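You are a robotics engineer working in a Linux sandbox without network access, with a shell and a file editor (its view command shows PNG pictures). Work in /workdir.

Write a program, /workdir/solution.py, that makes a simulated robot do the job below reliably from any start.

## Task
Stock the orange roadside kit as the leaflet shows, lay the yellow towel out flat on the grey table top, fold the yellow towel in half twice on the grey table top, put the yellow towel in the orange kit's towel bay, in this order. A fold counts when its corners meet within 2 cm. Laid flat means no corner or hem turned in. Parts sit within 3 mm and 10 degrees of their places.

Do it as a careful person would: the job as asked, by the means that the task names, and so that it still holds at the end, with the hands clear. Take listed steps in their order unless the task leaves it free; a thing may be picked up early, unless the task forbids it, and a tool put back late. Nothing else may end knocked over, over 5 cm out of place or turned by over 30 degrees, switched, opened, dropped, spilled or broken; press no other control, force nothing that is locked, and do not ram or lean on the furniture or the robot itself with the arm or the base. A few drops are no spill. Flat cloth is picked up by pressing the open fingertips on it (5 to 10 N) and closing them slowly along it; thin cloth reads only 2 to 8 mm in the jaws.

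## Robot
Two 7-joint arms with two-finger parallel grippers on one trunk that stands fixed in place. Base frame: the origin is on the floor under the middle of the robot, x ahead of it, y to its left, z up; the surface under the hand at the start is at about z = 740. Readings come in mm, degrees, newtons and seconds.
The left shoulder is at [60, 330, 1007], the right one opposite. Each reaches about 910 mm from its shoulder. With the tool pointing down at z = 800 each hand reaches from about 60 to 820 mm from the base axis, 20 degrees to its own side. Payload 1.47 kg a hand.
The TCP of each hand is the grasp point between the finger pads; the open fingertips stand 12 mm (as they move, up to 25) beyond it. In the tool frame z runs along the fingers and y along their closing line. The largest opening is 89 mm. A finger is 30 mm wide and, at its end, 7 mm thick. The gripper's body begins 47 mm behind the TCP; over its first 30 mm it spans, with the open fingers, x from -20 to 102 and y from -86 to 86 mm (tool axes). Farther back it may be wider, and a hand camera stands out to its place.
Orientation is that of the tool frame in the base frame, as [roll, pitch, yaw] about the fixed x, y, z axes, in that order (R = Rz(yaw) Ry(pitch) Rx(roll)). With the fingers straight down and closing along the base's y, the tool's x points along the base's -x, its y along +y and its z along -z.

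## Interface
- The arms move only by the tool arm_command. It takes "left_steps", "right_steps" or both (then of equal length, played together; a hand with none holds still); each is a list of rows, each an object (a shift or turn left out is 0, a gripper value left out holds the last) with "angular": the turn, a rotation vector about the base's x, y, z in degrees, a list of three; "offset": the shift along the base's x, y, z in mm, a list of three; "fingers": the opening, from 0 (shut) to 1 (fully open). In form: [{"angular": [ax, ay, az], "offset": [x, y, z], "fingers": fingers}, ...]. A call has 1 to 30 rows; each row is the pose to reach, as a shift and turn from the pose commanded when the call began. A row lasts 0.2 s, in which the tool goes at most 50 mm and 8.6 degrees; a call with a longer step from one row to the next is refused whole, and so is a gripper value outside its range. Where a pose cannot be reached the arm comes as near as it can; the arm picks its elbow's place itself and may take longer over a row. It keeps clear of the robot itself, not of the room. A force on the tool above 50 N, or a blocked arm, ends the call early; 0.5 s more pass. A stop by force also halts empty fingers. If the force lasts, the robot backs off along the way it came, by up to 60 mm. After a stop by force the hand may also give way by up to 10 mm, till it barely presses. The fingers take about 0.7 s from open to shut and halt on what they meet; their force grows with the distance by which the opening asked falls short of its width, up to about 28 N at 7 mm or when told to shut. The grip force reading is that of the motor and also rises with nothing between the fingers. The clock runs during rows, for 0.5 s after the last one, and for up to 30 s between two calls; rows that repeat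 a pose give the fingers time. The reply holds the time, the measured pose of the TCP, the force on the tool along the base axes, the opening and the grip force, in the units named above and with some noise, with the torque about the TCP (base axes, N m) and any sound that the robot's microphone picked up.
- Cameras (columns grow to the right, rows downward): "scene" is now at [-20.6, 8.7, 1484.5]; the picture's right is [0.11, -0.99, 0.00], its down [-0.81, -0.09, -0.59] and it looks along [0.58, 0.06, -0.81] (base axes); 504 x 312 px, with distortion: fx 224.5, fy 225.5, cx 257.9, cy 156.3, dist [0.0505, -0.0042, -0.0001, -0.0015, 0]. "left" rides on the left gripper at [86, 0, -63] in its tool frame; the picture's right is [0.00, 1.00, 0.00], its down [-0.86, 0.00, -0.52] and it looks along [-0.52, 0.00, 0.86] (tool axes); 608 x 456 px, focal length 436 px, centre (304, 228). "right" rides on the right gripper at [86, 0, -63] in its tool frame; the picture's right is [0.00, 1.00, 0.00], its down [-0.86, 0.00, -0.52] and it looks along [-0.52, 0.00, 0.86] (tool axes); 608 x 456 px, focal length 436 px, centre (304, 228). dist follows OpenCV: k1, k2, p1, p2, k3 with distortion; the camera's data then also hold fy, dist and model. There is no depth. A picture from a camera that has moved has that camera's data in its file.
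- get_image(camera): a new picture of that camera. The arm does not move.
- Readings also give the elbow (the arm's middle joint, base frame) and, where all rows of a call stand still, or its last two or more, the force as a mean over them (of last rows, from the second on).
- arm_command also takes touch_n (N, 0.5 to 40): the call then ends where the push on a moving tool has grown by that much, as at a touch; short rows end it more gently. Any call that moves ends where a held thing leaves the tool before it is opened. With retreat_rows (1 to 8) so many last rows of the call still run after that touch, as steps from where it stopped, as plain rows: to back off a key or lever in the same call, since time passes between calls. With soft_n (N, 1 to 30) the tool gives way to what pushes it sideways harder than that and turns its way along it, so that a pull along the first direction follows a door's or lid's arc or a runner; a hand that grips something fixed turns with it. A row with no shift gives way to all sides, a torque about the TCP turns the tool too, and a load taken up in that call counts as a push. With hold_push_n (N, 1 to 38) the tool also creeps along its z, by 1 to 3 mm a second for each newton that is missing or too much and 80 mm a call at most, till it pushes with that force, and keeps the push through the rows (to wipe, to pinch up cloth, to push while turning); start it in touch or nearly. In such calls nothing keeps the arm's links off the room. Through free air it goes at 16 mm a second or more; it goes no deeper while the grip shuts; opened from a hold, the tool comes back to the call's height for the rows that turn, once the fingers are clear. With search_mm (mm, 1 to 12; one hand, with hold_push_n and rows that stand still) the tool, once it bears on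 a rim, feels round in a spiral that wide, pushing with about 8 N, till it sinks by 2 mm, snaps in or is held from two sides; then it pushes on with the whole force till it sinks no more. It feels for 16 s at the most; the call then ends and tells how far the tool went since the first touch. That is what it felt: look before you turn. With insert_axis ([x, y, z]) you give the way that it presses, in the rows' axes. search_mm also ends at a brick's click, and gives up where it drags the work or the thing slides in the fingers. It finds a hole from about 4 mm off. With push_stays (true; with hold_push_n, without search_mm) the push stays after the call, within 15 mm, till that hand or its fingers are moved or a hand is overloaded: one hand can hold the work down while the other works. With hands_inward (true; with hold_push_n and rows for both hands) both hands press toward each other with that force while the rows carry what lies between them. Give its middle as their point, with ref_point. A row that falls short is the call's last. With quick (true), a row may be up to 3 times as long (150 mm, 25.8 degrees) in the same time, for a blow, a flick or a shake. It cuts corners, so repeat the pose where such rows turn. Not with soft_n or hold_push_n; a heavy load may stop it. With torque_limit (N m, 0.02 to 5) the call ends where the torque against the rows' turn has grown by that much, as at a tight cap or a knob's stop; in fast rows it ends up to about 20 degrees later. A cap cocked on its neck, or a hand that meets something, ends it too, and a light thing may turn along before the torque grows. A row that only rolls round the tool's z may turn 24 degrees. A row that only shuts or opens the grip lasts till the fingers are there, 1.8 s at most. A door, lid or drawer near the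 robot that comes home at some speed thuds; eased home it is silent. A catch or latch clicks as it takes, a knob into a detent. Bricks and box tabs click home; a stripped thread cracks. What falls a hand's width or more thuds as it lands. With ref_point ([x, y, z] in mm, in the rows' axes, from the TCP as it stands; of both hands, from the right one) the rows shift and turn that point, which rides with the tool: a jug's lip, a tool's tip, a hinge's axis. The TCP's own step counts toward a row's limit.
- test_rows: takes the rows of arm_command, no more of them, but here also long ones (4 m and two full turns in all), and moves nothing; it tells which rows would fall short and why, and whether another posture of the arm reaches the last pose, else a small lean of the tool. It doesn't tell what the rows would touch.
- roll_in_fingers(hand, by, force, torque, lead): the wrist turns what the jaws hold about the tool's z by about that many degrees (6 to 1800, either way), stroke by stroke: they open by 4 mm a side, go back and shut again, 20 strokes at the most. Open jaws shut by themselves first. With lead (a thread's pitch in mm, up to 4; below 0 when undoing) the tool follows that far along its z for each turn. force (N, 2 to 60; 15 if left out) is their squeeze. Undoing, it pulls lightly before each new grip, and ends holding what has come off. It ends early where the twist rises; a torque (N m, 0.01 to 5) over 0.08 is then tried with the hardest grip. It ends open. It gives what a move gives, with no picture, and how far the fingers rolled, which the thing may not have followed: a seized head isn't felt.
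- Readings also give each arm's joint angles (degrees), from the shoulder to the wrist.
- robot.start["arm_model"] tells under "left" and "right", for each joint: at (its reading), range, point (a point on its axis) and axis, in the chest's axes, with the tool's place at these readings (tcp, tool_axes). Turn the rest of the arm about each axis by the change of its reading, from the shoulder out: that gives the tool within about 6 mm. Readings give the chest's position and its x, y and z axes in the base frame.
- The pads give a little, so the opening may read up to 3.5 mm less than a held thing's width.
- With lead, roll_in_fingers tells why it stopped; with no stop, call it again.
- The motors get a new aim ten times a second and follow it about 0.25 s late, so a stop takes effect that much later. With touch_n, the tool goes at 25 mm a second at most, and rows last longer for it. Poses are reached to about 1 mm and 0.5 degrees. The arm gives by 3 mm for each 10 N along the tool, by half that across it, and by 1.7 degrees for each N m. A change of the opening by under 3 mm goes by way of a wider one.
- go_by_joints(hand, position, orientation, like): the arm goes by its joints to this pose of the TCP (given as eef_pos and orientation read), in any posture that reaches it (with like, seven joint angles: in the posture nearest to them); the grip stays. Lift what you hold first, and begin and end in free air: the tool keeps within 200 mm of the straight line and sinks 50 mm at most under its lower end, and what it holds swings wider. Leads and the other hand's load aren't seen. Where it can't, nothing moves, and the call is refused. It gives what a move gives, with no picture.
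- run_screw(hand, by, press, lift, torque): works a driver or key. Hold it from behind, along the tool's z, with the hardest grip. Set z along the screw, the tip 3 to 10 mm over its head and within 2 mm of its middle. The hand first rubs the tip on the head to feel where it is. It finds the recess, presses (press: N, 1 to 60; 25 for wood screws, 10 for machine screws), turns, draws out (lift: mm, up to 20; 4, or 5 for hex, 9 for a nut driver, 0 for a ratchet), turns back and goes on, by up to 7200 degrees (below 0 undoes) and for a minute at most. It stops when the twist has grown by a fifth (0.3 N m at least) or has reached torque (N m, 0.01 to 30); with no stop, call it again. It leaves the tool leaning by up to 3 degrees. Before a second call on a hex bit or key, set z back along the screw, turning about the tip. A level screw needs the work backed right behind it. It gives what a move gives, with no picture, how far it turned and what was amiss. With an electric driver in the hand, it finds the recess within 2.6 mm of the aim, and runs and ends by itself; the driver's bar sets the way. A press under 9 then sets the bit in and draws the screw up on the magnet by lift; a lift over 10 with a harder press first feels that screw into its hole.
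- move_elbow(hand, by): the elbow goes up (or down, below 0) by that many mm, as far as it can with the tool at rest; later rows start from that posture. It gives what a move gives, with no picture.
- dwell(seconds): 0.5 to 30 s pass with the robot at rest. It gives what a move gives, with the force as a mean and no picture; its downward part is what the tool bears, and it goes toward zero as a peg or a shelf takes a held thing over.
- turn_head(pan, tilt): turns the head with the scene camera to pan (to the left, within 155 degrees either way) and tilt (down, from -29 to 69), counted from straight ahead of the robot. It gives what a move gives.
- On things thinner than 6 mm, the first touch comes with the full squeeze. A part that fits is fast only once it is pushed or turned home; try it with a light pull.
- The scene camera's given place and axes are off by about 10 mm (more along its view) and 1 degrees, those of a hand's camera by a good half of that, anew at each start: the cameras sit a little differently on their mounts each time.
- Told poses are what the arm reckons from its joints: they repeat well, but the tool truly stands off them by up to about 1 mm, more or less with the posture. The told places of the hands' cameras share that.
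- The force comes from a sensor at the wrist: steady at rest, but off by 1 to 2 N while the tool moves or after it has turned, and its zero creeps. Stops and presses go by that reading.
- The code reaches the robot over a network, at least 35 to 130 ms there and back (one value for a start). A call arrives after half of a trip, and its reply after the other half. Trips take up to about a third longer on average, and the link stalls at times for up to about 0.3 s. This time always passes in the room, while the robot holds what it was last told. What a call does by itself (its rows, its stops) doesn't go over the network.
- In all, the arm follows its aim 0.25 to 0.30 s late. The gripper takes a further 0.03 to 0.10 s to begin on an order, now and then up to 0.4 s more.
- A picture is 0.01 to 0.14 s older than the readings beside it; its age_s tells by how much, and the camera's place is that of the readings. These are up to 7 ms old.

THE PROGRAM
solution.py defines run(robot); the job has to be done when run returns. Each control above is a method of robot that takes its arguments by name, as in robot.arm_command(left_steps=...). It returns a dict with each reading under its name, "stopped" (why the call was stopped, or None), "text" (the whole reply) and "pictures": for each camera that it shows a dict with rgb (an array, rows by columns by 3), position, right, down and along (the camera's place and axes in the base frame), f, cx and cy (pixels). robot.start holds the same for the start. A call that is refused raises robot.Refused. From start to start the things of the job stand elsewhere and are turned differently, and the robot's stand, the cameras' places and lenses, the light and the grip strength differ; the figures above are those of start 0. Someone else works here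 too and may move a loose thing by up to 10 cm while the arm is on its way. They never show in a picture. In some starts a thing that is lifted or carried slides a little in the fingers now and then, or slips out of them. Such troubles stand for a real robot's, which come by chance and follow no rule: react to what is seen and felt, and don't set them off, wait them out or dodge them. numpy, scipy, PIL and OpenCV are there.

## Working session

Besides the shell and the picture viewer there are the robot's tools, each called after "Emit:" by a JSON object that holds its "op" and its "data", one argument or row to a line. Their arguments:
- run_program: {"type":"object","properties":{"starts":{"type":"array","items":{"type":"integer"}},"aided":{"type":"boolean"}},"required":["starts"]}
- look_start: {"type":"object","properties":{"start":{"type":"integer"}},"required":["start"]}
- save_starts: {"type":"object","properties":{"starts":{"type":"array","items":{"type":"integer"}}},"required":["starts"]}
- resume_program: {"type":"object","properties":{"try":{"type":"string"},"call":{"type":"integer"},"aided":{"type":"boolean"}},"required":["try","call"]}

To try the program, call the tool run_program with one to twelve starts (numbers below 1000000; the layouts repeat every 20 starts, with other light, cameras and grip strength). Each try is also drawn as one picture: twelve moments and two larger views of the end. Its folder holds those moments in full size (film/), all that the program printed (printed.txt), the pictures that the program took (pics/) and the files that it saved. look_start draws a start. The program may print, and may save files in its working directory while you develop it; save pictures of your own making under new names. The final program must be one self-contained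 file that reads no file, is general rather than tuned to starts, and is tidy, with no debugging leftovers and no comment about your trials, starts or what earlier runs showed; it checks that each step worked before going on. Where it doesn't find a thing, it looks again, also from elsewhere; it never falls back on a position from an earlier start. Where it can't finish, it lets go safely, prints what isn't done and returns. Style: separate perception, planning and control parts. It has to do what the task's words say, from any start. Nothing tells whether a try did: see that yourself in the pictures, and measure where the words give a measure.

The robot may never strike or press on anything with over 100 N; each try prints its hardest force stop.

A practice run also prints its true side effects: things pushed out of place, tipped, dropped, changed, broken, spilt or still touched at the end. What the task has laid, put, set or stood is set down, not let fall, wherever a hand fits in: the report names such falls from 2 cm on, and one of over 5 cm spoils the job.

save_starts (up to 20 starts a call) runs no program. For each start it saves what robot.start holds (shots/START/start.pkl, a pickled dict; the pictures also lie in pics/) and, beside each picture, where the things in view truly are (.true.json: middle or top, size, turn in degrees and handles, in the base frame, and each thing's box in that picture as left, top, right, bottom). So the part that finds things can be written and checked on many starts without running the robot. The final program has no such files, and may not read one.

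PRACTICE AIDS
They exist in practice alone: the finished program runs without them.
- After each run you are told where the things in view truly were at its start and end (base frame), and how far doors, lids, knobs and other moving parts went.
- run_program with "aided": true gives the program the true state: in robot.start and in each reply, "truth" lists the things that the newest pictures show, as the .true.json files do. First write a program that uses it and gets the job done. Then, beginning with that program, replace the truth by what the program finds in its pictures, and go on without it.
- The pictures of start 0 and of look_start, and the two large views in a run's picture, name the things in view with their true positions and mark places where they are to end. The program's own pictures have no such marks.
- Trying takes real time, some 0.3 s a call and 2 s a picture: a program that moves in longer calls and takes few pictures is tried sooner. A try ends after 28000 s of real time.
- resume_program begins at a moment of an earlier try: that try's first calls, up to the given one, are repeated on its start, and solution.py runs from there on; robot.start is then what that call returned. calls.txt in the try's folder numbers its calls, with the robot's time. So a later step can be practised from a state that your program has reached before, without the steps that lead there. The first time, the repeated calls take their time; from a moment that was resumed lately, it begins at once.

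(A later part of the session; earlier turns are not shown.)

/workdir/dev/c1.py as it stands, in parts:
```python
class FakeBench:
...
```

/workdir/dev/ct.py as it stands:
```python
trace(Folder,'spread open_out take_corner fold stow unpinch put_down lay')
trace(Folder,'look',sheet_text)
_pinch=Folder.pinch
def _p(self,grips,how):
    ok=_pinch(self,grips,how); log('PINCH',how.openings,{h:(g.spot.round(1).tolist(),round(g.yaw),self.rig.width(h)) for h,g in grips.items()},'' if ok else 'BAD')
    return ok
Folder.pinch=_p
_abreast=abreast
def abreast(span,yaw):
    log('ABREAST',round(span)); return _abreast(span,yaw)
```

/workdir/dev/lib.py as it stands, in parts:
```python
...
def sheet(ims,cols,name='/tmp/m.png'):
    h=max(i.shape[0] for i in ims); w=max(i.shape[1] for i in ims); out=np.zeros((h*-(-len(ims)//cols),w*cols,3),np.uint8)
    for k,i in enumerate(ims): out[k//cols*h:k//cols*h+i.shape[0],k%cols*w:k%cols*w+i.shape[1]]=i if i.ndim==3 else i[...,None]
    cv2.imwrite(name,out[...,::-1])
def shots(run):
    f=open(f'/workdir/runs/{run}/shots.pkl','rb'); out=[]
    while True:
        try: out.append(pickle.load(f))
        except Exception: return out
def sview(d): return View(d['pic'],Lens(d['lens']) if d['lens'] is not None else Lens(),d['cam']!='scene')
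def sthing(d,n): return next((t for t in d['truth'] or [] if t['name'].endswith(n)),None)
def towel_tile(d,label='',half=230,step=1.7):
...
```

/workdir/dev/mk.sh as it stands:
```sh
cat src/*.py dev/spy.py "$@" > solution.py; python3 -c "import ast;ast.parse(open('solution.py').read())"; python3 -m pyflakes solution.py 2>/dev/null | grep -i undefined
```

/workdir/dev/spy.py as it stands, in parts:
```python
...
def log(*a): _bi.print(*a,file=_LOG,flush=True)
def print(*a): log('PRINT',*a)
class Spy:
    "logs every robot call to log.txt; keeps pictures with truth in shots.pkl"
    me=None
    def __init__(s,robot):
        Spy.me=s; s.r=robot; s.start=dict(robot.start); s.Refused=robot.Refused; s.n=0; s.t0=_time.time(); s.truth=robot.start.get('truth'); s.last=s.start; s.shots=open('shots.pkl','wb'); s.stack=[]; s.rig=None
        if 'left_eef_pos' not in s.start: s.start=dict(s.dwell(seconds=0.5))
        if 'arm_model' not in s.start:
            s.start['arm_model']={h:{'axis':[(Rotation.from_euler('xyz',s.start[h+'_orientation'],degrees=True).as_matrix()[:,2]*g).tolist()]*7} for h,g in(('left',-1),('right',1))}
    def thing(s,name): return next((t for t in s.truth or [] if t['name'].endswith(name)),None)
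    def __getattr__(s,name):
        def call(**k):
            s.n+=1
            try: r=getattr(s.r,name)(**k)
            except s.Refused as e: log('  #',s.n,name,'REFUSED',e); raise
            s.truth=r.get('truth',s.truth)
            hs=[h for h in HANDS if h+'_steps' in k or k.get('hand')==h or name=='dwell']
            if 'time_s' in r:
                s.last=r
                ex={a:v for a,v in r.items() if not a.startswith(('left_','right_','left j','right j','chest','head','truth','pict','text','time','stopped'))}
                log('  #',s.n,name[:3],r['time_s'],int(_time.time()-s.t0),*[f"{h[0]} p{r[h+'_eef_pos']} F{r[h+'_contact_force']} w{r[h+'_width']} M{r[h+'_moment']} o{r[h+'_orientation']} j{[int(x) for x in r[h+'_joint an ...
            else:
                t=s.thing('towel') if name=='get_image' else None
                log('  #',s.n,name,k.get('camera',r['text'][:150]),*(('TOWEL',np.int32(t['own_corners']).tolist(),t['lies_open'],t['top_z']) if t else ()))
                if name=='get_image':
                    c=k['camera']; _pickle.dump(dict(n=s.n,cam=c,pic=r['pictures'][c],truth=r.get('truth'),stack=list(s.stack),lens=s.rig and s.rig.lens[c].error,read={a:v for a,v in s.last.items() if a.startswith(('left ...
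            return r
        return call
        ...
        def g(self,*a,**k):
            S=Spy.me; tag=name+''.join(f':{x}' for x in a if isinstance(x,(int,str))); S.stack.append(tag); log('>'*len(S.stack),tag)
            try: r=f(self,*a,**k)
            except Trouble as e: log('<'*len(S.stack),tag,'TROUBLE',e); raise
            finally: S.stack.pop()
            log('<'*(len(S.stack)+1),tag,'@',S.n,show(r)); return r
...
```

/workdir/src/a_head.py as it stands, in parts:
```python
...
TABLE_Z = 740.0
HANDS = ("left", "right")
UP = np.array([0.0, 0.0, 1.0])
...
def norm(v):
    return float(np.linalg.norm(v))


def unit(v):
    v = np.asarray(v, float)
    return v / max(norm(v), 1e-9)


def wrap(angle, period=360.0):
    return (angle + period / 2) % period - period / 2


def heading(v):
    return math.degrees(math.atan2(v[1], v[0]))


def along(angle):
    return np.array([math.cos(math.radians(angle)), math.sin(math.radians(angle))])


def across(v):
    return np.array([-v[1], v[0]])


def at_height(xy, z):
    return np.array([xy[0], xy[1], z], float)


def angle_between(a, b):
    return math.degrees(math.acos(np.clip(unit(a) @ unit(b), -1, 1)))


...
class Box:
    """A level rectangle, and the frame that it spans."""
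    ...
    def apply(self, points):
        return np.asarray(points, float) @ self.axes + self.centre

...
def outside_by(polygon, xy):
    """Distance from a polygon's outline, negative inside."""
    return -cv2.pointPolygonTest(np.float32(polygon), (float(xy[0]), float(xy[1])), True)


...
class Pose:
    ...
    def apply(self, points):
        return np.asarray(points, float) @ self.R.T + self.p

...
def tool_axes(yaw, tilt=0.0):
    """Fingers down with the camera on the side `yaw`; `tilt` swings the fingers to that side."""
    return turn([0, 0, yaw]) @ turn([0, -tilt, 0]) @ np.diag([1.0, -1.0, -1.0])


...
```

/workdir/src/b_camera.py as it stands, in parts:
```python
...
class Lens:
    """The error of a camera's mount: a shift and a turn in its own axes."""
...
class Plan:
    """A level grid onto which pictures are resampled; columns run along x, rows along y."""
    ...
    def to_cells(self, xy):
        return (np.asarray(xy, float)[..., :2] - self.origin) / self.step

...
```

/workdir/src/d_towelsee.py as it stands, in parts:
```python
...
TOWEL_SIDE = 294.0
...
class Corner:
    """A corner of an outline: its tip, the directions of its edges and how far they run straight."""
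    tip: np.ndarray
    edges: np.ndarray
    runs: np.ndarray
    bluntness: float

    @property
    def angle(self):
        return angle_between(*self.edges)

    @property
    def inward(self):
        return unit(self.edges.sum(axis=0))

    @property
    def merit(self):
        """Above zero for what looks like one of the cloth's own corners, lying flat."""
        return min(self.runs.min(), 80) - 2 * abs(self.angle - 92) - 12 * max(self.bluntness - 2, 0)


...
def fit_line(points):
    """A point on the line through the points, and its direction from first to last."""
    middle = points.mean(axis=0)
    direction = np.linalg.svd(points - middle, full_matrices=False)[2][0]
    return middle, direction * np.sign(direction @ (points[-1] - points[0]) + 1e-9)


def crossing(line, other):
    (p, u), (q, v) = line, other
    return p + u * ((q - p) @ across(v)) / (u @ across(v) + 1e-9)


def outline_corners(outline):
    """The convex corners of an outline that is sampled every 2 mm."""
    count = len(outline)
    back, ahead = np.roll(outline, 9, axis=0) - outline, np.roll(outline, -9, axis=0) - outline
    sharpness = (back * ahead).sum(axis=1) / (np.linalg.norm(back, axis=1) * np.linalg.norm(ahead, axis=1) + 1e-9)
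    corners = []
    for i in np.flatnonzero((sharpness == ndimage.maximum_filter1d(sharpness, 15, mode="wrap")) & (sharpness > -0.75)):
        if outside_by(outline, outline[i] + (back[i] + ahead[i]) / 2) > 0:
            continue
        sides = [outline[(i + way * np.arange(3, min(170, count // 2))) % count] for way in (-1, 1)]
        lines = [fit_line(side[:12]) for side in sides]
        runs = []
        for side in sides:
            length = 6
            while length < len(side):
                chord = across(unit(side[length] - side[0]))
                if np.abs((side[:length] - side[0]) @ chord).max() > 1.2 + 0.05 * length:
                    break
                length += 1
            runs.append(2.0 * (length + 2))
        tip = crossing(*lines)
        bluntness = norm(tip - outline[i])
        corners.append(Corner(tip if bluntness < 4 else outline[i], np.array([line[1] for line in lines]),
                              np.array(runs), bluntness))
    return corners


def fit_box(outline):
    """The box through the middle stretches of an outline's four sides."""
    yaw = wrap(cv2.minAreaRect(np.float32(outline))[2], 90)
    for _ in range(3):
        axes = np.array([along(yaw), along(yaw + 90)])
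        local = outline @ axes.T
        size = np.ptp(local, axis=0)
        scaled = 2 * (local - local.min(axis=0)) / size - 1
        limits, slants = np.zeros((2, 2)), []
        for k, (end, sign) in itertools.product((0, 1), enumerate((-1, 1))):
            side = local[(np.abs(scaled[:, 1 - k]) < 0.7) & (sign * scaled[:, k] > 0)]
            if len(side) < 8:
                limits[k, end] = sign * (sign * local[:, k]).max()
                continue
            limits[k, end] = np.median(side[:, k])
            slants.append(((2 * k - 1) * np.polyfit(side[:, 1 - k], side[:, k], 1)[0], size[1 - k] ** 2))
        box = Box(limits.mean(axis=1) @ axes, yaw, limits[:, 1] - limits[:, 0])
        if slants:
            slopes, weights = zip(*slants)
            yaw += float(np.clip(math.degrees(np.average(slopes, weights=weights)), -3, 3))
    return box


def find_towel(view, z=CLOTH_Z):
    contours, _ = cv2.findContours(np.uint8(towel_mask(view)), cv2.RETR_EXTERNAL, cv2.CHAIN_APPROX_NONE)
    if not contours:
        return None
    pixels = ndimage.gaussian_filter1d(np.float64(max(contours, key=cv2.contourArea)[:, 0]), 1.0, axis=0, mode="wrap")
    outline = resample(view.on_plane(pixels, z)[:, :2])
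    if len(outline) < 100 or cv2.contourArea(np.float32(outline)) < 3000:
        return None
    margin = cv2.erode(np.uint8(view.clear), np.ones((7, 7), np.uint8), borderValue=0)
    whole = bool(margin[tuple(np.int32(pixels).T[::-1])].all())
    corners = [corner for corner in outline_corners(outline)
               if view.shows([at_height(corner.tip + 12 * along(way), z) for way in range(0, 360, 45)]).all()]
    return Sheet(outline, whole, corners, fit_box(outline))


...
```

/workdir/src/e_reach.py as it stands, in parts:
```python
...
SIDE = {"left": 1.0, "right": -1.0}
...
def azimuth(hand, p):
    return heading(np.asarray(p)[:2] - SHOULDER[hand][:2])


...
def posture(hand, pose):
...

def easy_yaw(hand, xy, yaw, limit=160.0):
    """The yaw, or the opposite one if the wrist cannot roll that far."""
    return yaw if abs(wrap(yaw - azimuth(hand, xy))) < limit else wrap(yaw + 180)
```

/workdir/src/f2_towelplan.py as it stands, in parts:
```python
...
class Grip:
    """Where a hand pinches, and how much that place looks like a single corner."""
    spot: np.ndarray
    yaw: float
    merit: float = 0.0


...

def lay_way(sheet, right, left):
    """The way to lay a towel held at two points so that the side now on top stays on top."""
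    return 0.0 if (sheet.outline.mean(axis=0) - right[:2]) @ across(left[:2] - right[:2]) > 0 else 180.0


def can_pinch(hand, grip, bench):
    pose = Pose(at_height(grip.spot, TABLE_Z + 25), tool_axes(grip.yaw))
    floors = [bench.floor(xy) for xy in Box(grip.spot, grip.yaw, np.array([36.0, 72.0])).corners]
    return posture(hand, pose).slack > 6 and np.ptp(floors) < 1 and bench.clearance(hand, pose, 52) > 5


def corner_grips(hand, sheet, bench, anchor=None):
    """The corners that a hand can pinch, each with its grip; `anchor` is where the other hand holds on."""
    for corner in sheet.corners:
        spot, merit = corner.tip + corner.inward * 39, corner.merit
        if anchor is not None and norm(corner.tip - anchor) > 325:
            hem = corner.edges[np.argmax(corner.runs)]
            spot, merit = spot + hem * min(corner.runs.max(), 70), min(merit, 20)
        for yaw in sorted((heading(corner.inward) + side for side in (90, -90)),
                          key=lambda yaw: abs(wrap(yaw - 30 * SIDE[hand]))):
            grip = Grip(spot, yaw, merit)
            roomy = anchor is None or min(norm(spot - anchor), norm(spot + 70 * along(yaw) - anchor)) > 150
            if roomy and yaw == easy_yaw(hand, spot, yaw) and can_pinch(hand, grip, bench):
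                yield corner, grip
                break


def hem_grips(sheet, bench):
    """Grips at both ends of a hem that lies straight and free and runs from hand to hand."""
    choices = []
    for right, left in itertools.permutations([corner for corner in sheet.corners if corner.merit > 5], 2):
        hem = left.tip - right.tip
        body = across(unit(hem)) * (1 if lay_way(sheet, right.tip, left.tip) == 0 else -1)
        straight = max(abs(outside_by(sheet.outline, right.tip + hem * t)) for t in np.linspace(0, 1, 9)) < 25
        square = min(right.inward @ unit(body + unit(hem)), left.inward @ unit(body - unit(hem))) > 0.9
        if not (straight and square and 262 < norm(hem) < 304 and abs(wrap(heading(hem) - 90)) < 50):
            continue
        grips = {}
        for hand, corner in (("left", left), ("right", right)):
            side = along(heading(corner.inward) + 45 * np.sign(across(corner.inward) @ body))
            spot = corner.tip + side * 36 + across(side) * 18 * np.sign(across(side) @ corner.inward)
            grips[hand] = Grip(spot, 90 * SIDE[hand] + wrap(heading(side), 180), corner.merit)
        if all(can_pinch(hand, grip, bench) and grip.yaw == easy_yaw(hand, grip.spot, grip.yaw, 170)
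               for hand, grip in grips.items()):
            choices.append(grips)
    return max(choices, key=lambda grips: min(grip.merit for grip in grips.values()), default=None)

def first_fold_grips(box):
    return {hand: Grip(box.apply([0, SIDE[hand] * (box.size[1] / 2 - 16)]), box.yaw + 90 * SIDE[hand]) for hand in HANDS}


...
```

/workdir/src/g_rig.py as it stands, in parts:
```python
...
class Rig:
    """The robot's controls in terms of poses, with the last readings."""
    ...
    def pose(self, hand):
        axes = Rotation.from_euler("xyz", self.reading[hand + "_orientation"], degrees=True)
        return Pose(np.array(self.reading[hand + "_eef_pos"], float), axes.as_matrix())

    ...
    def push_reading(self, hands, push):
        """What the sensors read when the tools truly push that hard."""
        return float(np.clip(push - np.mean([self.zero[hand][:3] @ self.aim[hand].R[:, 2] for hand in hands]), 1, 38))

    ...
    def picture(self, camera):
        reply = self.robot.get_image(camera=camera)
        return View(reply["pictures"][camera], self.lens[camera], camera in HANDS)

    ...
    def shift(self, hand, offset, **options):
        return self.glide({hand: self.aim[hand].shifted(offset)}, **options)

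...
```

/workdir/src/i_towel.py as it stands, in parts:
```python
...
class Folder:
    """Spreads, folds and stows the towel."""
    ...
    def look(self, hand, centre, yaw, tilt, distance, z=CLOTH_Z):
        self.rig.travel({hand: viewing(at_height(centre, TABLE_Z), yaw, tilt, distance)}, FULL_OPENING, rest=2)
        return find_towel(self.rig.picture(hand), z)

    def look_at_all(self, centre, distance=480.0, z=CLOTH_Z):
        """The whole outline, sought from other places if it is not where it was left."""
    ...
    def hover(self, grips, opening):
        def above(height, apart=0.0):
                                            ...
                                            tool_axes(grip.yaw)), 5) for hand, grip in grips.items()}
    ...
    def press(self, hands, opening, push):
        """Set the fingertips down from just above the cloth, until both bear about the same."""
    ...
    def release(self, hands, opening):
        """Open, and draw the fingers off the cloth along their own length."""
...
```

View /tmp/m.png

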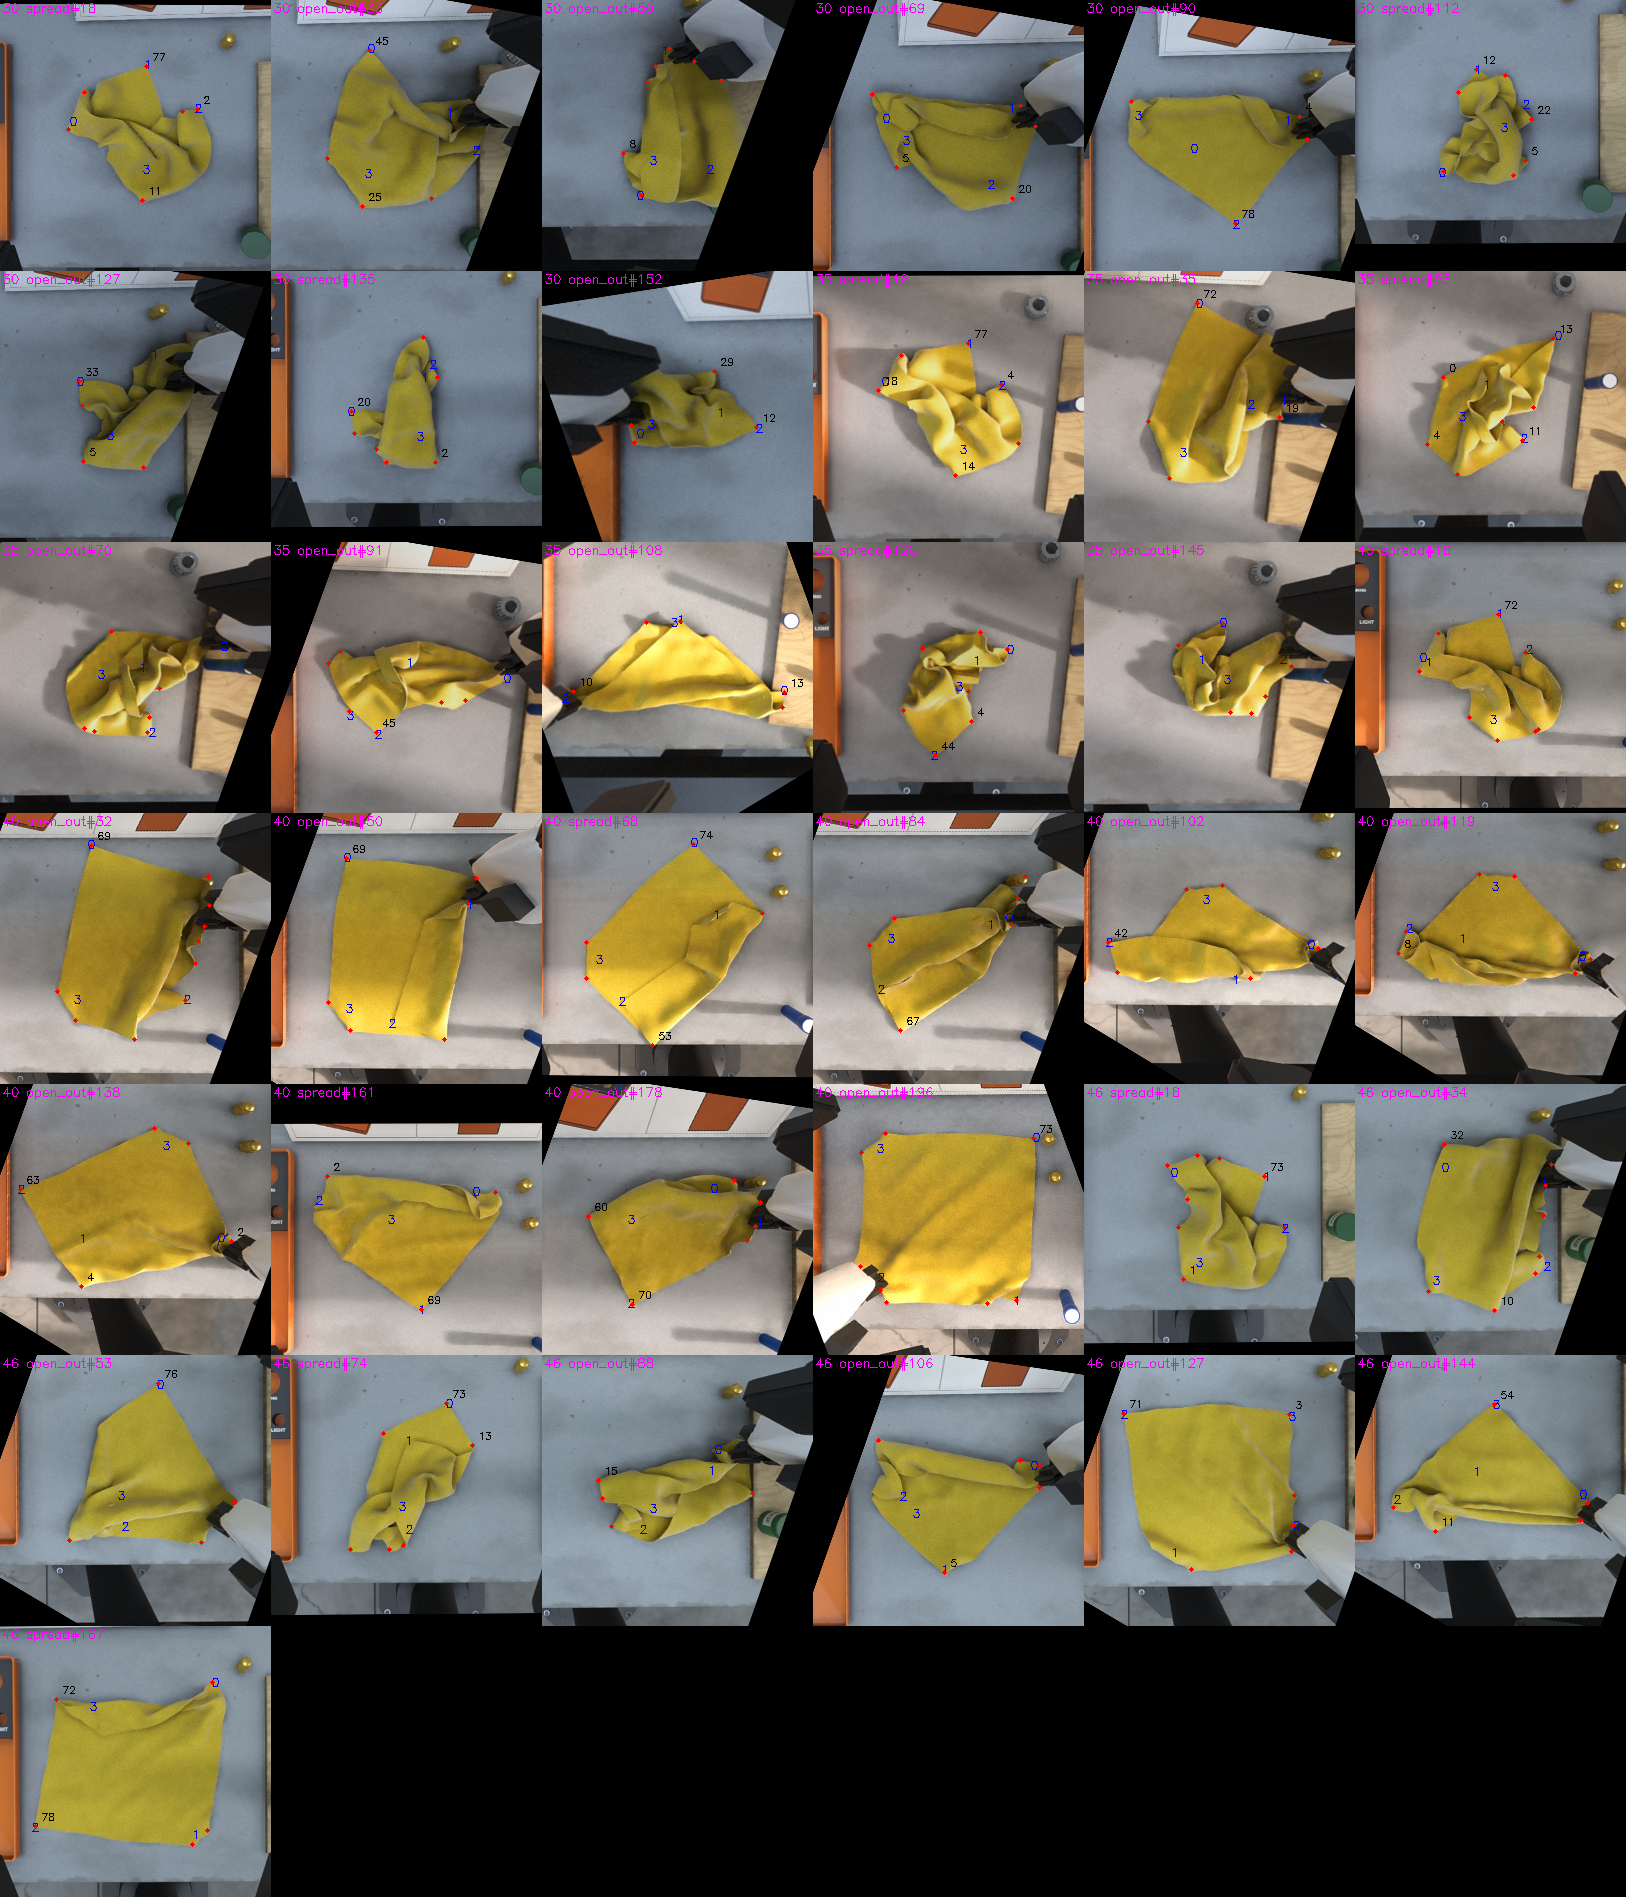

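```bash
cd /workdir && which gcc cc g++ clang; python3 - <<'E'
import re,glob,numpy as np,pickle
rows=[]
for f in glob.glob('runs/028_*/log.txt'):
    for l in open(f):
        for h,p,o,j in re.findall(r'([lr]) p(\[[^\]]*\]).*? o(\[[^\]]*\]) j(\[[^\]]*\])',l):
            rows.append((h,eval(p),eval(o),eval(j),f))
for h in 'lr':
    J=np.array([r[3] for r in rows if r[0]==h]); P=np.array([r[1] for r in rows if r[0]==h])
    neg=J[:,1]<0
    J1=np.where(neg,(J[:,0]+360)%360-180,J[:,0]); J3=np.where(neg,(J[:,2]+360)%360-180,J[:,2])
    print(h,len(J),'neg share',neg.mean())
    print(' J1 (pos branch)',np.histogram(J1,np.arange(-180,181,30))[0]); print(' J3',np.histogram(J3,np.arange(-180,181,30))[0]); print(' |J2|',np.histogram(abs(J[:,1]),np.arange(0,121,10))[0])
    low=P[:,2]<900
    print(' low J1',np.histogram(J1[low],np.arange(-180,181,30))[0],'neg',neg[low].mean())
m=pickle.load(open('shots/0/start.pkl','rb'))['arm_model']['right']; print(m['range'])
E
grep -o "r p\[[^]]*\].*j\[[^]]*\]" runs/028_start6/log.txt | sed 's/F\[.*o\[/o[/' | awk 'NR%3==0' | tail -32
```

```text
l 1684 neg share 0.1656769596199525
 J1 (pos branch) [123 113   0   0   1 108 916 380   0   0   0  43]
 J3 [123  28   2   0   0 543 708 150   4   0  11 115]
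 |J2| [287 292 480 455 122  42   6   0   0   0   0   0]
 low J1 [ 39  29   0   0   1  87 778 348   0   0   0   4] neg 0.05598755832037325
r 1466 neg share 0.27489768076398363
 J1 (pos branch) [128  40   1   0   4 182 598 287  83  21  15 107]
 J3 [145  66   9  29  70 232 525 289  25   6   5  65]
 |J2| [211 250 309 283 234 150  25   4   0   0   0   0]
 low J1 [ 52   5   0   0   1 161 512 257  74  21   2  29] neg 0.1687612208258528
[[-175.0, 175.0], [-116.0, 118.0], [-175.0, 175.0], [-3.0, 181.0], [-175.0, 175.0], [-95.0, 178.0], [-175.0, 175.0]]
r p[602.2,-115.8,890.3] o[179.9,-0.1,-50.0] j[31,26,-12,95,6,59,67]
r p[624.6,-125.8,870.5] o[179.8,-0.1,-61.5] j[30,31,-12,91,7,58,76]
r p[626.6,-124.5,763.7] o[-179.7,-0.1,-61.6] j[30,40,-12,94,11,45,74]
r p[627.0,-124.1,763.6] o[179.8,-0.1,-61.6] j[30,41,-12,94,11,46,74]
r p[628.3,-123.4,766.3] o[179.8,-0.2,-61.5] j[30,41,-12,93,11,46,74]
r p[624.3,-125.2,777.2] o[178.9,0.2,-61.3] j[30,39,-12,93,10,48,74]
r p[652.3,-90.0,1076.0] o[-172.8,2.9,-89.8] j[33,29,-18,62,9,81,107]
r p[402.7,-86.8,768.6] o[-179.9,-0.1,-89.9] j[47,12,-11,139,5,28,121]
r p[392.0,-86.3,766.3] o[-179.5,0.2,-90.0] j[48,11,-11,141,5,26,122]
r p[366.0,-87.4,879.9] o[-179.7,-0.1,-90.0] j[49,-8,-11,141,-2,46,130]
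r p[367.2,-94.6,869.5] o[180.0,-0.2,-82.5] j[51,-7,-13,142,-2,45,122]
r p[369.1,-93.7,763.5] o[-179.9,0.2,-82.3] j[50,9,-12,146,4,24,116]
r p[369.9,-93.0,766.6] o[-179.8,0.1,-82.4] j[50,8,-12,145,4,25,116]
r p[367.9,-95.0,781.2] o[179.8,0.0,-82.4] j[50,5,-12,146,2,28,117]
r p[650.8,-96.8,1074.4] o[-172.5,3.3,-89.8] j[32,27,-17,65,9,79,107]
r p[402.9,-93.7,769.0] o[-179.9,0.0,-90.0] j[46,12,-10,140,4,27,121]
r p[393.2,-92.9,766.2] o[-179.4,0.2,-90.0] j[46,11,-10,142,4,25,122]
r p[366.9,-94.3,878.7] o[-179.9,-0.1,-90.0] j[47,-8,-10,141,-2,46,129]
r p[483.6,-94.6,869.6] o[-180.0,0.0,-89.3] j[56,11,-28,121,7,48,113]
r p[485.1,-94.3,763.8] o[180.0,0.1,-89.4] j[54,25,-25,124,18,34,104]
r p[485.2,-94.3,763.9] o[180.0,0.1,-89.4] j[54,24,-25,124,18,34,104]
r p[487.0,-93.4,766.4] o[179.9,0.3,-89.4] j[54,24,-25,123,18,34,104]
r p[483.5,-95.0,779.7] o[-180.0,-0.1,-89.4] j[55,22,-26,124,16,36,106]
r p[567.3,-95.1,773.0] o[148.5,1.6,-89.9] j[31,58,-20,61,26,93,98]
r p[599.7,-186.7,920.2] o[179.8,0.2,-88.9] j[44,22,-34,99,14,62,93]
r p[442.9,33.0,870.6] o[-179.9,-0.1,-178.5] j[168,-32,-117,109,-34,59,-114]
r p[442.4,34.7,756.3] o[-179.9,0.4,-178.3] j[171,-50,-121,110,-55,53,-102]
r p[442.5,35.3,756.3] o[-179.5,0.2,-178.3] j[171,-50,-121,110,-55,53,-102]
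r p[444.8,36.7,765.6] o[-178.6,0.7,-178.8] j[172,-49,-120,109,-55,55,-102]
r p[442.9,32.6,895.1] o[-178.5,0.0,-178.8] j[163,-39,-106,106,-42,68,-109]
r p[470.1,31.0,786.2] o[-179.8,-0.1,-179.9] j[160,-79,-94,104,-80,83,-96]
r p[469.9,30.4,930.1] o[180.0,0.2,180.0] j[161,-69,-81,97,-69,95,-98]which: no gcc in (/usr/local/sbin:/usr/local/bin:/usr/sbin:/usr/bin:/sbin:/bin)
which: no cc in (/usr/local/sbin:/usr/local/bin:/usr/sbin:/usr/bin:/sbin:/bin)
which: no g++ in (/usr/local/sbin:/usr/local/bin:/usr/sbin:/usr/bin:/sbin:/bin)
which: no clang in (/usr/local/sbin:/usr/local/bin:/usr/sbin:/usr/bin:/sbin:/bin)
```

```bash
cd /workdir && grep -E "CAL|# (49|50) " runs/028_start40/log.txt | cut -c1-200; sed -n 48,52p runs/028_start40/calls.txt | cut -c1-100
python3 - <<'E'
s=open('/workdir/dev/spy.py').read()
s=s.replace("            s.n+=1\n","            s.n+=1\n            if s.last.get('time_s',0)>s.limit: raise TimeUp()\n").replace("    me=None\n","    me=None; limit=1e9\n").replace("class Spy:","class TimeUp(BaseException): pass\ndef limited(seconds):\n    def deco(f):\n        def g(robot):\n            Spy.limit=seconds\n            try: f(robot)\n            except TimeUp: log('PRINT TIMEUP')\n        return g\n    return deco\nclass Spy:")
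open('/workdir/dev/spy.py','w').write(s)
E
cat > dev/rs.py <<'E'
"python3 dev/rs.py 028_start40 > /tmp/r.py : resume helper with that run's lenses and bench"
exec(open('/workdir/dev/lib.py').read())
L={}; 
for d in shots(sys.argv[1]):
    L[d['cam']]=np.round(d['lens'],2).tolist()
    if d['cam']=='scene' and sthing(d,'tray') and sthing(d,'board'): tr=sthing(d,'tray')['centre'][:2]; bo=sthing(d,'board')['centre'][:2]
print(f'''class FakeBench:
    def floor(s,xy): return 744 if outside_by(s.bay.corners,xy)<0 else 749 if outside_by(s.board.corners,xy)<0 else 740
    def clearance(s,*a): return 99
def resumed(robot):
    S=Spy(robot); rig=Rig(S); rig.lens['left']=Lens({L['left']}); rig.lens['right']=Lens({L['right']}); t=np.array({tr})
    B=FakeBench(); B.middle=t+[-20,-320]; B.bay=Box(t-[65,0],0,np.array([196,204.])); B.board=Box(np.array({bo}),0,np.array([300,170.]))
    return S,rig,Folder(rig,B)''')
E
python3 dev/rs.py 028_start40 > /tmp/r.py; cat /tmp/r.py | tail -3
```

```text
CAL True [-0.89, -2.83, 15.31, -0.49, 0.21, -0.01] True [6.09, -3.61, -3.77, -0.58, -0.2, -0.39]
  # 49 arm 81.4 273 l p[521.4,159.6,1088.8] F[0.0,0.3,0.5] w88.9 M[-0.06,0.0,-0.01] o[179.9,-15.0,69.9] j[39,3,-13,93,-14,84,98]  
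  # 50 get_image left TOWEL [[668, 194, 742], [587, -10, 751], [386, 117, 743], [411, 190, 742]] 0.7 781.0
48 79.5 s arm_command
49 81.4 s arm_command
50 81.4 s get_image
51 83.7 s arm_command
52 86.5 s arm_command
    S=Spy(robot); rig=Rig(S); rig.lens['left']=Lens([-0.89, -2.83, 15.31, -0.49, 0.21, -0.01]); rig.lens['right']=Lens([6.09, -3.61, -3.77, -0.58, -0.2, -0.39]); t=np.array([522.0, 405.0])
    B=FakeBench(); B.middle=t+[-20,-320]; B.bay=Box(t-[65,0],0,np.array([196,204.])); B.board=Box(np.array([529.0, -247.0]),0,np.array([300,170.]))
    return S,rig,Folder(rig,B)
```

```bash
cd /workdir && cat > /tmp/w.py <<'E'
def hold(F,hand,spot,yaw,push=12):
    g={hand:Grip(np.array(spot,float),yaw)}; F.hover(g,0); F.press(g,0,push)
def wipe(F,hand,a,b,yaw,push=3,speed=8):
    rig=F.rig; g={hand:Grip(np.array(a,float),yaw)}; F.hover(g,0); F.press(g,0,push)
    d=at_height(np.array(b,float)-a,0)/3
    for k in range(3): rig.shift(hand,d,speed=speed,hold_push_n=rig.push_reading([hand],push))
    rig.picture(hand)
    rig.shift(hand,UP*100,speed=25)
def sheets(run): pass
E
cat > /tmp/e.py <<'E'
@limited(260)
def run(robot):
    S,rig,F=resumed(robot)
    F.release(['right'],45)
    F.look_at_all(F.bench.middle)
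    F.look('left',(400,205),-45,55,160)
    wipe(F,'left',(404,204),(440,168),-45,4)
    F.look_at_all(F.bench.middle)
    hold(F,'left',(520,195),90)
    wipe(F,'right',(400,95),(385,-75),-90)
    wipe(F,'right',(560,55),(600,-90),-80)
    rig.shift('left',UP*100,speed=25)
    F.look_at_all(F.bench.middle)
E
cat > dev/av.py <<'E'
"python3 dev/av.py 029_start40 [cols] : all pictures of a try"
exec(open('/workdir/dev/lib.py').read())
ims=[]
for d in shots(sys.argv[1]):
    v=sview(d)
    if d['stack'] and d['stack'][-1].startswith('look') and v.pose.p[2]>1000: ims.append(towel_tile(d,'',210,1.2))
    else: ims.append(cv2.resize(d['pic']['rgb'][:,76:532],(350,350)))
sheet(ims,int(sys.argv[2]) if len(sys.argv)>2 else 4)
E
sh dev/mk.sh dev/ct.py /tmp/r.py /tmp/w.py /tmp/e.py
```

```text
(no output)
```

Emit:
{"op": "resume_program", "data": {
  "try": "028_start40",
  "call": 50,
  "aided": true
}}

```text
start 40: the program crashed; ended at 123 s after 27 calls; force stops 0; side effects: rk towel is still touched; picture: runs/029_start40/film.png
truly, at the start (base frame, mm): green grease pot middle [674.0, -282.0, 767.0], turned 30.0 degrees; red tape roll middle [464.0, -198.0, 758.0], turned 11.0 degrees; spare wheel bearing middle [334.0, -290.0, 750.0], turned -173.0 degrees; yellow paste bottle middle [550.0, -302.0, 783.0], turned -95.0 degrees; gold wheel nut middle [775.0, -176.0, 755.0], turned 112.0 degrees; gold wheel nut middle [632.0, -88.0, 755.0], turned 89.0 degrees; gold wheel nut middle [570.0, -98.0, 755.0], turned -173.0 degrees; blue penlight middle [369.0, -116.0, 778.0], turned -95.0 degrees; yellow towel middle [479.0, 120.0, 756.0], its own corners [[511.0, 234.0, 741.0], [587.0, 104.0, 741.0], [525.0, 56.0, 760.0], [407.0, 116.0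, 743.0]], 35% lying open; grey table top top [670.0, 95.0, 740.0], turned -90.0 degrees; orange kit's towel bay top [457.0, 405.0, 744.0], turned -90.0 degrees; orange kit tray middle [522.0, 405.0, 750.0], turned -90.0 degrees; spares board middle [529.0, -247.0, 744.0], turned -89.0 degrees; roadside kit leaflet middle [806.0, 91.0, 873.0], turned -90.0 degrees
truly, at the end (base frame, mm): green grease pot middle [674.0, -282.0, 767.0], turned 30.0 degrees; red tape roll middle [464.0, -198.0, 758.0], turned 11.0 degrees; spare wheel bearing middle [334.0, -290.0, 750.0], turned -173.0 degrees; yellow paste bottle middle [550.0, -302.0, 783.0], turned -95.0 degrees; gold wheel nut middle [632.0, -88.0, 755.0], turned 89.0 degrees; gold wheel nut middle [570.0, -98.0, 755.0], turned -173.0 degrees; blue penlight middle [369.0, -116.0, 778.0], turned -95.0 degrees; yellow towel middle [518.0, 93.0, 743.0], its own corners [[668.0, 195.0, 742.0], [602.0, -4.0, 766.0], [387.0, 117.0, 744.0], [424.0, 176.0, 743.0]], 69% lying open; grey table top top [670.0, 95.0, 740.0], turned -90.0 degrees; orange kit's towel bay top [457.0, 405.0, 744.0], turned -90.0 degrees; orange kit tray middle [522.0, 405.0, 750.0], turned -90.0 degrees; roadside kit leaflet middle [806.0, 91.0, 873.0], turned -90.0 degrees; spares board middle [529.0, -247.0, 744.0], turned -89.0 degrees
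Traceback (most recent call last):
  File "solution.py", line 1050, in g
    try: f(robot)
         ~^^^^^^^
  File "solution.py", line 1133, in run
    wipe(F,'right',(400,95),(385,-75),-90)
    ~~~~^^^^^^^^^^^^^^^^^^^^^^^^^^^^^^^^^^
  File "solution.py", line 1118, in wipe
    rig=F.rig; g={hand:Grip(np.array(a,float),yaw)}; F.hover(g,0); F.press(g,0,push)
                                                     ~~~~~~~^^^^^
  File "solution.py", line 875, in hover
    self.rig.travel(above(130), opening)
    ~~~~~~~~~~~~~~~^^^^^^^^^^^^^^^^^^^^^
  File "solution.py", line 826, in travel
    self.move(goals, speed=70, spin=16, opening=opening, rest=rest)
    ~~~~~~~~~^^^^^^^^^^^^^^^^^^^^^^^^^^^^^^^^^^^^^^^^^^^^^^^^^^^^^^
  File "solution.py", line 819, in move
    raise Trouble(f"a move ended early: {stopped}")
<run_path>.Trouble: a move ended early: right hand out of reach, approached as far as the arm can
```

```bash
cd /workdir && grep -E "PINCH|TOWEL|STOP|reach|PRINT|hold_" runs/029*/log.txt | sed 's/ o\[.*j\[[^]]*\]//' | cut -c1-200; python3 dev/av.py 029_start40
```

```text
  # 6 get_image left TOWEL [[668, 194, 742], [602, -3, 766], [386, 117, 743], [411, 190, 742]] 0.71 766.0
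  # 8 get_image left TOWEL [[668, 194, 742], [602, -3, 766], [386, 117, 743], [411, 190, 742]] 0.71 766.0
  # 12 arm 100.1 27 l p[404.8,203.8,766.5] F[-1.3,0.6,5.8] w0.0 M[0.01,0.0,0.0] hold_=4.3  
  # 13 arm 101.3 32 l p[415.7,191.6,766.7] F[-0.7,0.8,3.7] w0.0 M[-0.01,0.0,0.0] hold_=4.3  
  # 14 arm 102.5 36 l p[428.2,180.0,766.7] F[-0.4,1.0,3.5] w0.0 M[-0.01,-0.02,0.0] hold_=4.3  
  # 15 arm 103.8 40 l p[439.4,167.9,766.6] F[-0.9,0.7,3.6] w0.0 M[-0.02,-0.02,0.0] hold_=4.3  
  # 16 get_image left TOWEL [[668, 195, 741], [602, -4, 766], [389, 116, 755], [447, 154, 741]] 0.64 766.0
  # 19 get_image left TOWEL [[668, 195, 741], [602, -4, 766], [387, 117, 745], [427, 172, 743]] 0.68 766.0
  # 23 arm 113.1 61 l p[522.4,195.1,765.5] F[-3.0,1.0,14.9] w0.0 M[0.11,0.1,0.02] hold_=12.5  
  # 24 arm 116.3 73 r p[400.0,83.2,872.7] F[0.2,-0.1,-0.5] w0.0 M[0.0,0.0,0.03]  {'right hand out of reach, approached as far as the arm can': 'row 8 (row 8: the arm would meet the other arm; short by
  # 25 arm 117.1 76 r p[399.6,83.2,876.2] F[0.5,0.1,-0.4] w0.0 M[-0.01,0.04,0.02]  {'right hand out of reach, approached as far as the arm can': 'row 1 (row 1: the arm would meet the other arm; short 
  # 27 arm 123.1 97 r p[400.0,83.4,873.4] F[0.8,-0.3,-0.5] w0.0 M[0.05,0.08,0.02]  {'right hand out of reach, approached as far as the arm can': 'row 8 (row 8: the arm would meet the other arm; short 
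```

View /tmp/m.png

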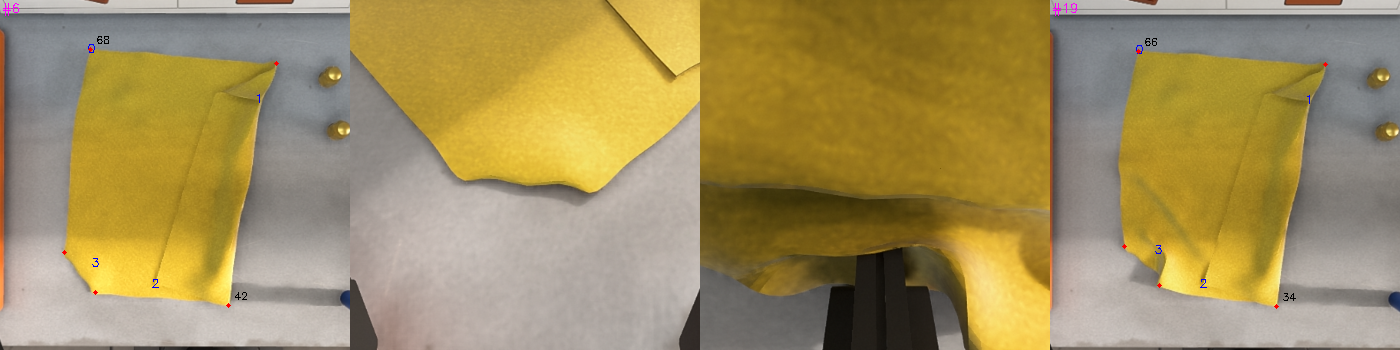

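```bash
cd /workdir
python3 - <<'E'
p='/workdir/src/d_towelsee.py'; s=open(p).read()
s=s.replace('''    """A corner of an outline: its tip, the directions of its edges and how far they run straight."""
''','''    """Where two edges of an outline meet or would meet: their directions, straight runs and the cloth's shortfall."""
''')
s=s.replace('''- 12 * max(self.bluntness - 2, 0)''','''- min(5 * self.bluntness, 12 + self.bluntness / 2)''')
old=s[s.index('def outline_corners('):s.index('def fit_box(')]
new='''def straight_run(points):
    length = 6
    while length < len(points):
        chord = across(unit(points[length] - points[0]))
        if np.abs((points[:length] - points[0]) @ chord).max() > 1.2 + 0.05 * length:
            break
        length += 1
    return 2.0 * (length + 2)


def outline_corners(outline, skip, span):
    """The convex corners of an outline that is sampled every 2 mm, judged from `span` samples beyond `skip`."""
    count, reach = len(outline), skip + span // 2
    back, ahead = np.roll(outline, reach, axis=0) - outline, np.roll(outline, -reach, axis=0) - outline
    sharpness = (back * ahead).sum(axis=1) / (np.linalg.norm(back, axis=1) * np.linalg.norm(ahead, axis=1) + 1e-9)
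    peaks = sharpness == ndimage.maximum_filter1d(sharpness, 2 * reach - 3, mode="wrap")
    for i in np.flatnonzero(peaks & (sharpness > -0.75)):
        if outside_by(outline, outline[i] + (back[i] + ahead[i]) / 2) < 0:
            sides = [outline[(i + way * np.arange(skip, min(170, count // 2))) % count] for way in (-1, 1)]
            lines = [fit_line(side[:span]) for side in sides]
            tip = crossing(*lines)
            bluntness = abs(outside_by(outline, tip)) if norm(tip - outline[i]) < 2 * skip else 99.0
            yield Corner(tip if bluntness < 99 else outline[i], np.array([line[1] for line in lines]),
                         np.array([straight_run(side) for side in sides]), bluntness)


def find_corners(outline):
    """The outline's own corners, and the square ones that are cut short by a dog-ear."""
    sharp = list(outline_corners(outline, 3, 12))
    cut = [corner for corner in outline_corners(outline, 24, 30) if corner.merit > 15 and corner.bluntness > 4
           and not any(other.merit > corner.merit and norm(other.tip - corner.tip) < 30 for other in sharp)]
    return cut + [corner for corner in sharp if all(norm(corner.tip - other.tip) > 60 for other in cut)]


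'''
s=s.replace(old,new).replace('for corner in outline_corners(outline)\n','for corner in find_corners(outline)\n')
open(p,'w').write(s)

p='/workdir/src/e_reach.py'; s=open(p).read()
s=s[:s.index('def easy_yaw(')]+'''def wrist_roll(hand, xy, yaw):
    return wrap(yaw - azimuth(hand, xy))


def footprint(xy, yaw):
    """The outline of a hand with its camera, seen from above."""
    return np.float32(Box(xy, yaw).apply([(-62, -88), (60, -88), (125, -45), (125, 45), (60, 88), (-62, 88)]))


'''
open(p,'w').write(s)

p='/workdir/src/f2_towelplan.py'; s=open(p).read()
old=s[s.index('def lay_way('):s.index('def first_fold_grips(')]
new='''def can_pinch(hand, grip, bench):
    pose = Pose(at_height(grip.spot, TABLE_Z + 25), tool_axes(grip.yaw))
    floors = [bench.floor(xy) for xy in Box(grip.spot, grip.yaw, np.array([36.0, 72.0])).corners]
    return (posture(hand, pose).slack > 6 and abs(wrist_roll(hand, grip.spot, grip.yaw)) < 165
            and np.ptp(floors) < 1 and bench.clearance(hand, pose, 52) > 5)


def corner_grips(corner, body):
    """Both ways to pinch a corner: along the edge that runs with `body` if it is square, else along its middle."""
    if 62 < corner.angle < 118 and corner.runs.min() > 35:
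        side = along(heading(corner.inward) + 45 * np.sign(across(corner.inward) @ body))
        spot = corner.tip + side * 36 + across(side) * 18 * np.sign(across(side) @ corner.inward)
        spot = spot + corner.inward * (corner.bluntness - 20 if 20 < corner.bluntness < 99 else 0)
    else:
        side, spot = corner.inward, corner.tip + corner.inward * 33
    return [Grip(spot, wrap(heading(side) + way)) for way in (90, -90)]


def hem_likeness(sheet, right, left):
    """How much two corners look like the ends of one hem, with the cloth on one side of them."""
    length, line = norm(left.tip - right.tip), unit(left.tip - right.tip)
    beside = (sheet.outline - right.tip) @ across(line)
    score = 0.25 * min(length, TOWEL_SIDE) - 1.5 * np.clip(length - 310, 0, 30) - 0.6 * min(beside.max(), -beside.min())
    for corner, toward in ((right, line), (left, -line)):
        astray = min(angle_between(edge, toward) for edge in corner.edges)
        score += np.clip(corner.merit, -15, 80) * np.interp(astray, (12, 35), (1.0, 0.5))
    return score


def spreading_grips(sheet, bench, tried):
    """The pair of grips that promises to open the towel most; spots pinched just before count for less."""
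    choices = []
    for right, left in itertools.permutations(sheet.corners, 2):
        line = unit(left.tip - right.tip)
        skew = abs(wrap(heading(line) - 90))
        if skew > 100:
            continue
        body = across(line) * np.sign((sheet.outline.mean(axis=0) - right.tip) @ across(line))
        likeness = hem_likeness(sheet, right, left) - 0.1 * skew
        for pair in itertools.product(corner_grips(left, body), corner_grips(right, body)):
            grips = dict(zip(HANDS, pair))
            repeats = sum(all(norm(grips[hand].spot - old[hand].spot) < 60 for hand in HANDS) for old in tried)
            awkward = sum(max(abs(wrist_roll(hand, grip.spot, grip.yaw)) - 135, 0) / 3
                          - 3 * SIDE[hand] * along(grip.yaw) @ line for hand, grip in grips.items())
            choices.append((likeness - 45 * repeats - awkward, grips))
    for _, grips in sorted(choices, key=lambda choice: -choice[0]):
        overlap = cv2.intersectConvexConvex(*(footprint(grip.spot, grip.yaw) for grip in grips.values()))[0]
        if overlap == 0 and all(can_pinch(hand, grip, bench) for hand, grip in grips.items()):
            return grips
    return None


def grip_frame(grips):
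    """The frame whose y runs from the right grip to the left one."""
    right, left = grips["right"].spot, grips["left"].spot
    return Box((right + left) / 2, wrap(heading(left - right) - 90))


'''
s=s.replace(old,new).replace('''    """Where a hand pinches, and how much that place looks like a single corner."""
    spot: np.ndarray
    yaw: float
    merit: float = 0.0
''','''    spot: np.ndarray
    yaw: float
''')
open(p,'w').write(s)
E
cat > dev/gv.py <<'E'
"python3 dev/gv.py 028 all|spread s1,s2 [cols]: chosen grips on saved looks"
exec(open('/workdir/dev/lib.py').read())
class FB:
    def floor(s,xy): return 740
    def clearance(s,*a): return 99
ims=[]
for s in sys.argv[3].split(','):
    for d in shots(f'{sys.argv[1]}_start{s}'):
        if len(d['stack'])>1 and d['stack'][-1].startswith('look') and (sys.argv[2]=='all' or d['stack'][-2]==sys.argv[2]):
            im=towel_tile(d,s,230,2.1); sh=find_towel(sview(d)); t=sthing(d,'towel')
            if not sh or not t: continue
            p=Plan(t['centre'],230,742,2.1); n=im.shape[0]-1; Q=lambda xy:np.int32(n-p.to_cells(xy)[::-1]).tolist()
            for h,g in (spreading_grips(sh,FB(),[]) or {}).items():
                c=(255,0,0) if h=='left' else (0,120,0); cv2.line(im,Q(g.spot+30*along(g.yaw+90)),Q(g.spot-30*along(g.yaw+90)),c,2); cv2.line(im,Q(g.spot),Q(g.spot+35*along(g.yaw)),c,1)
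            ims.append(im)
sheet(ims,int(sys.argv[4]) if len(sys.argv)>4 else 8)
E
python3 dev/gv.py 028 spread 0,10,6,15,20,26,30,35,40,46
```

```text
(no output)
```

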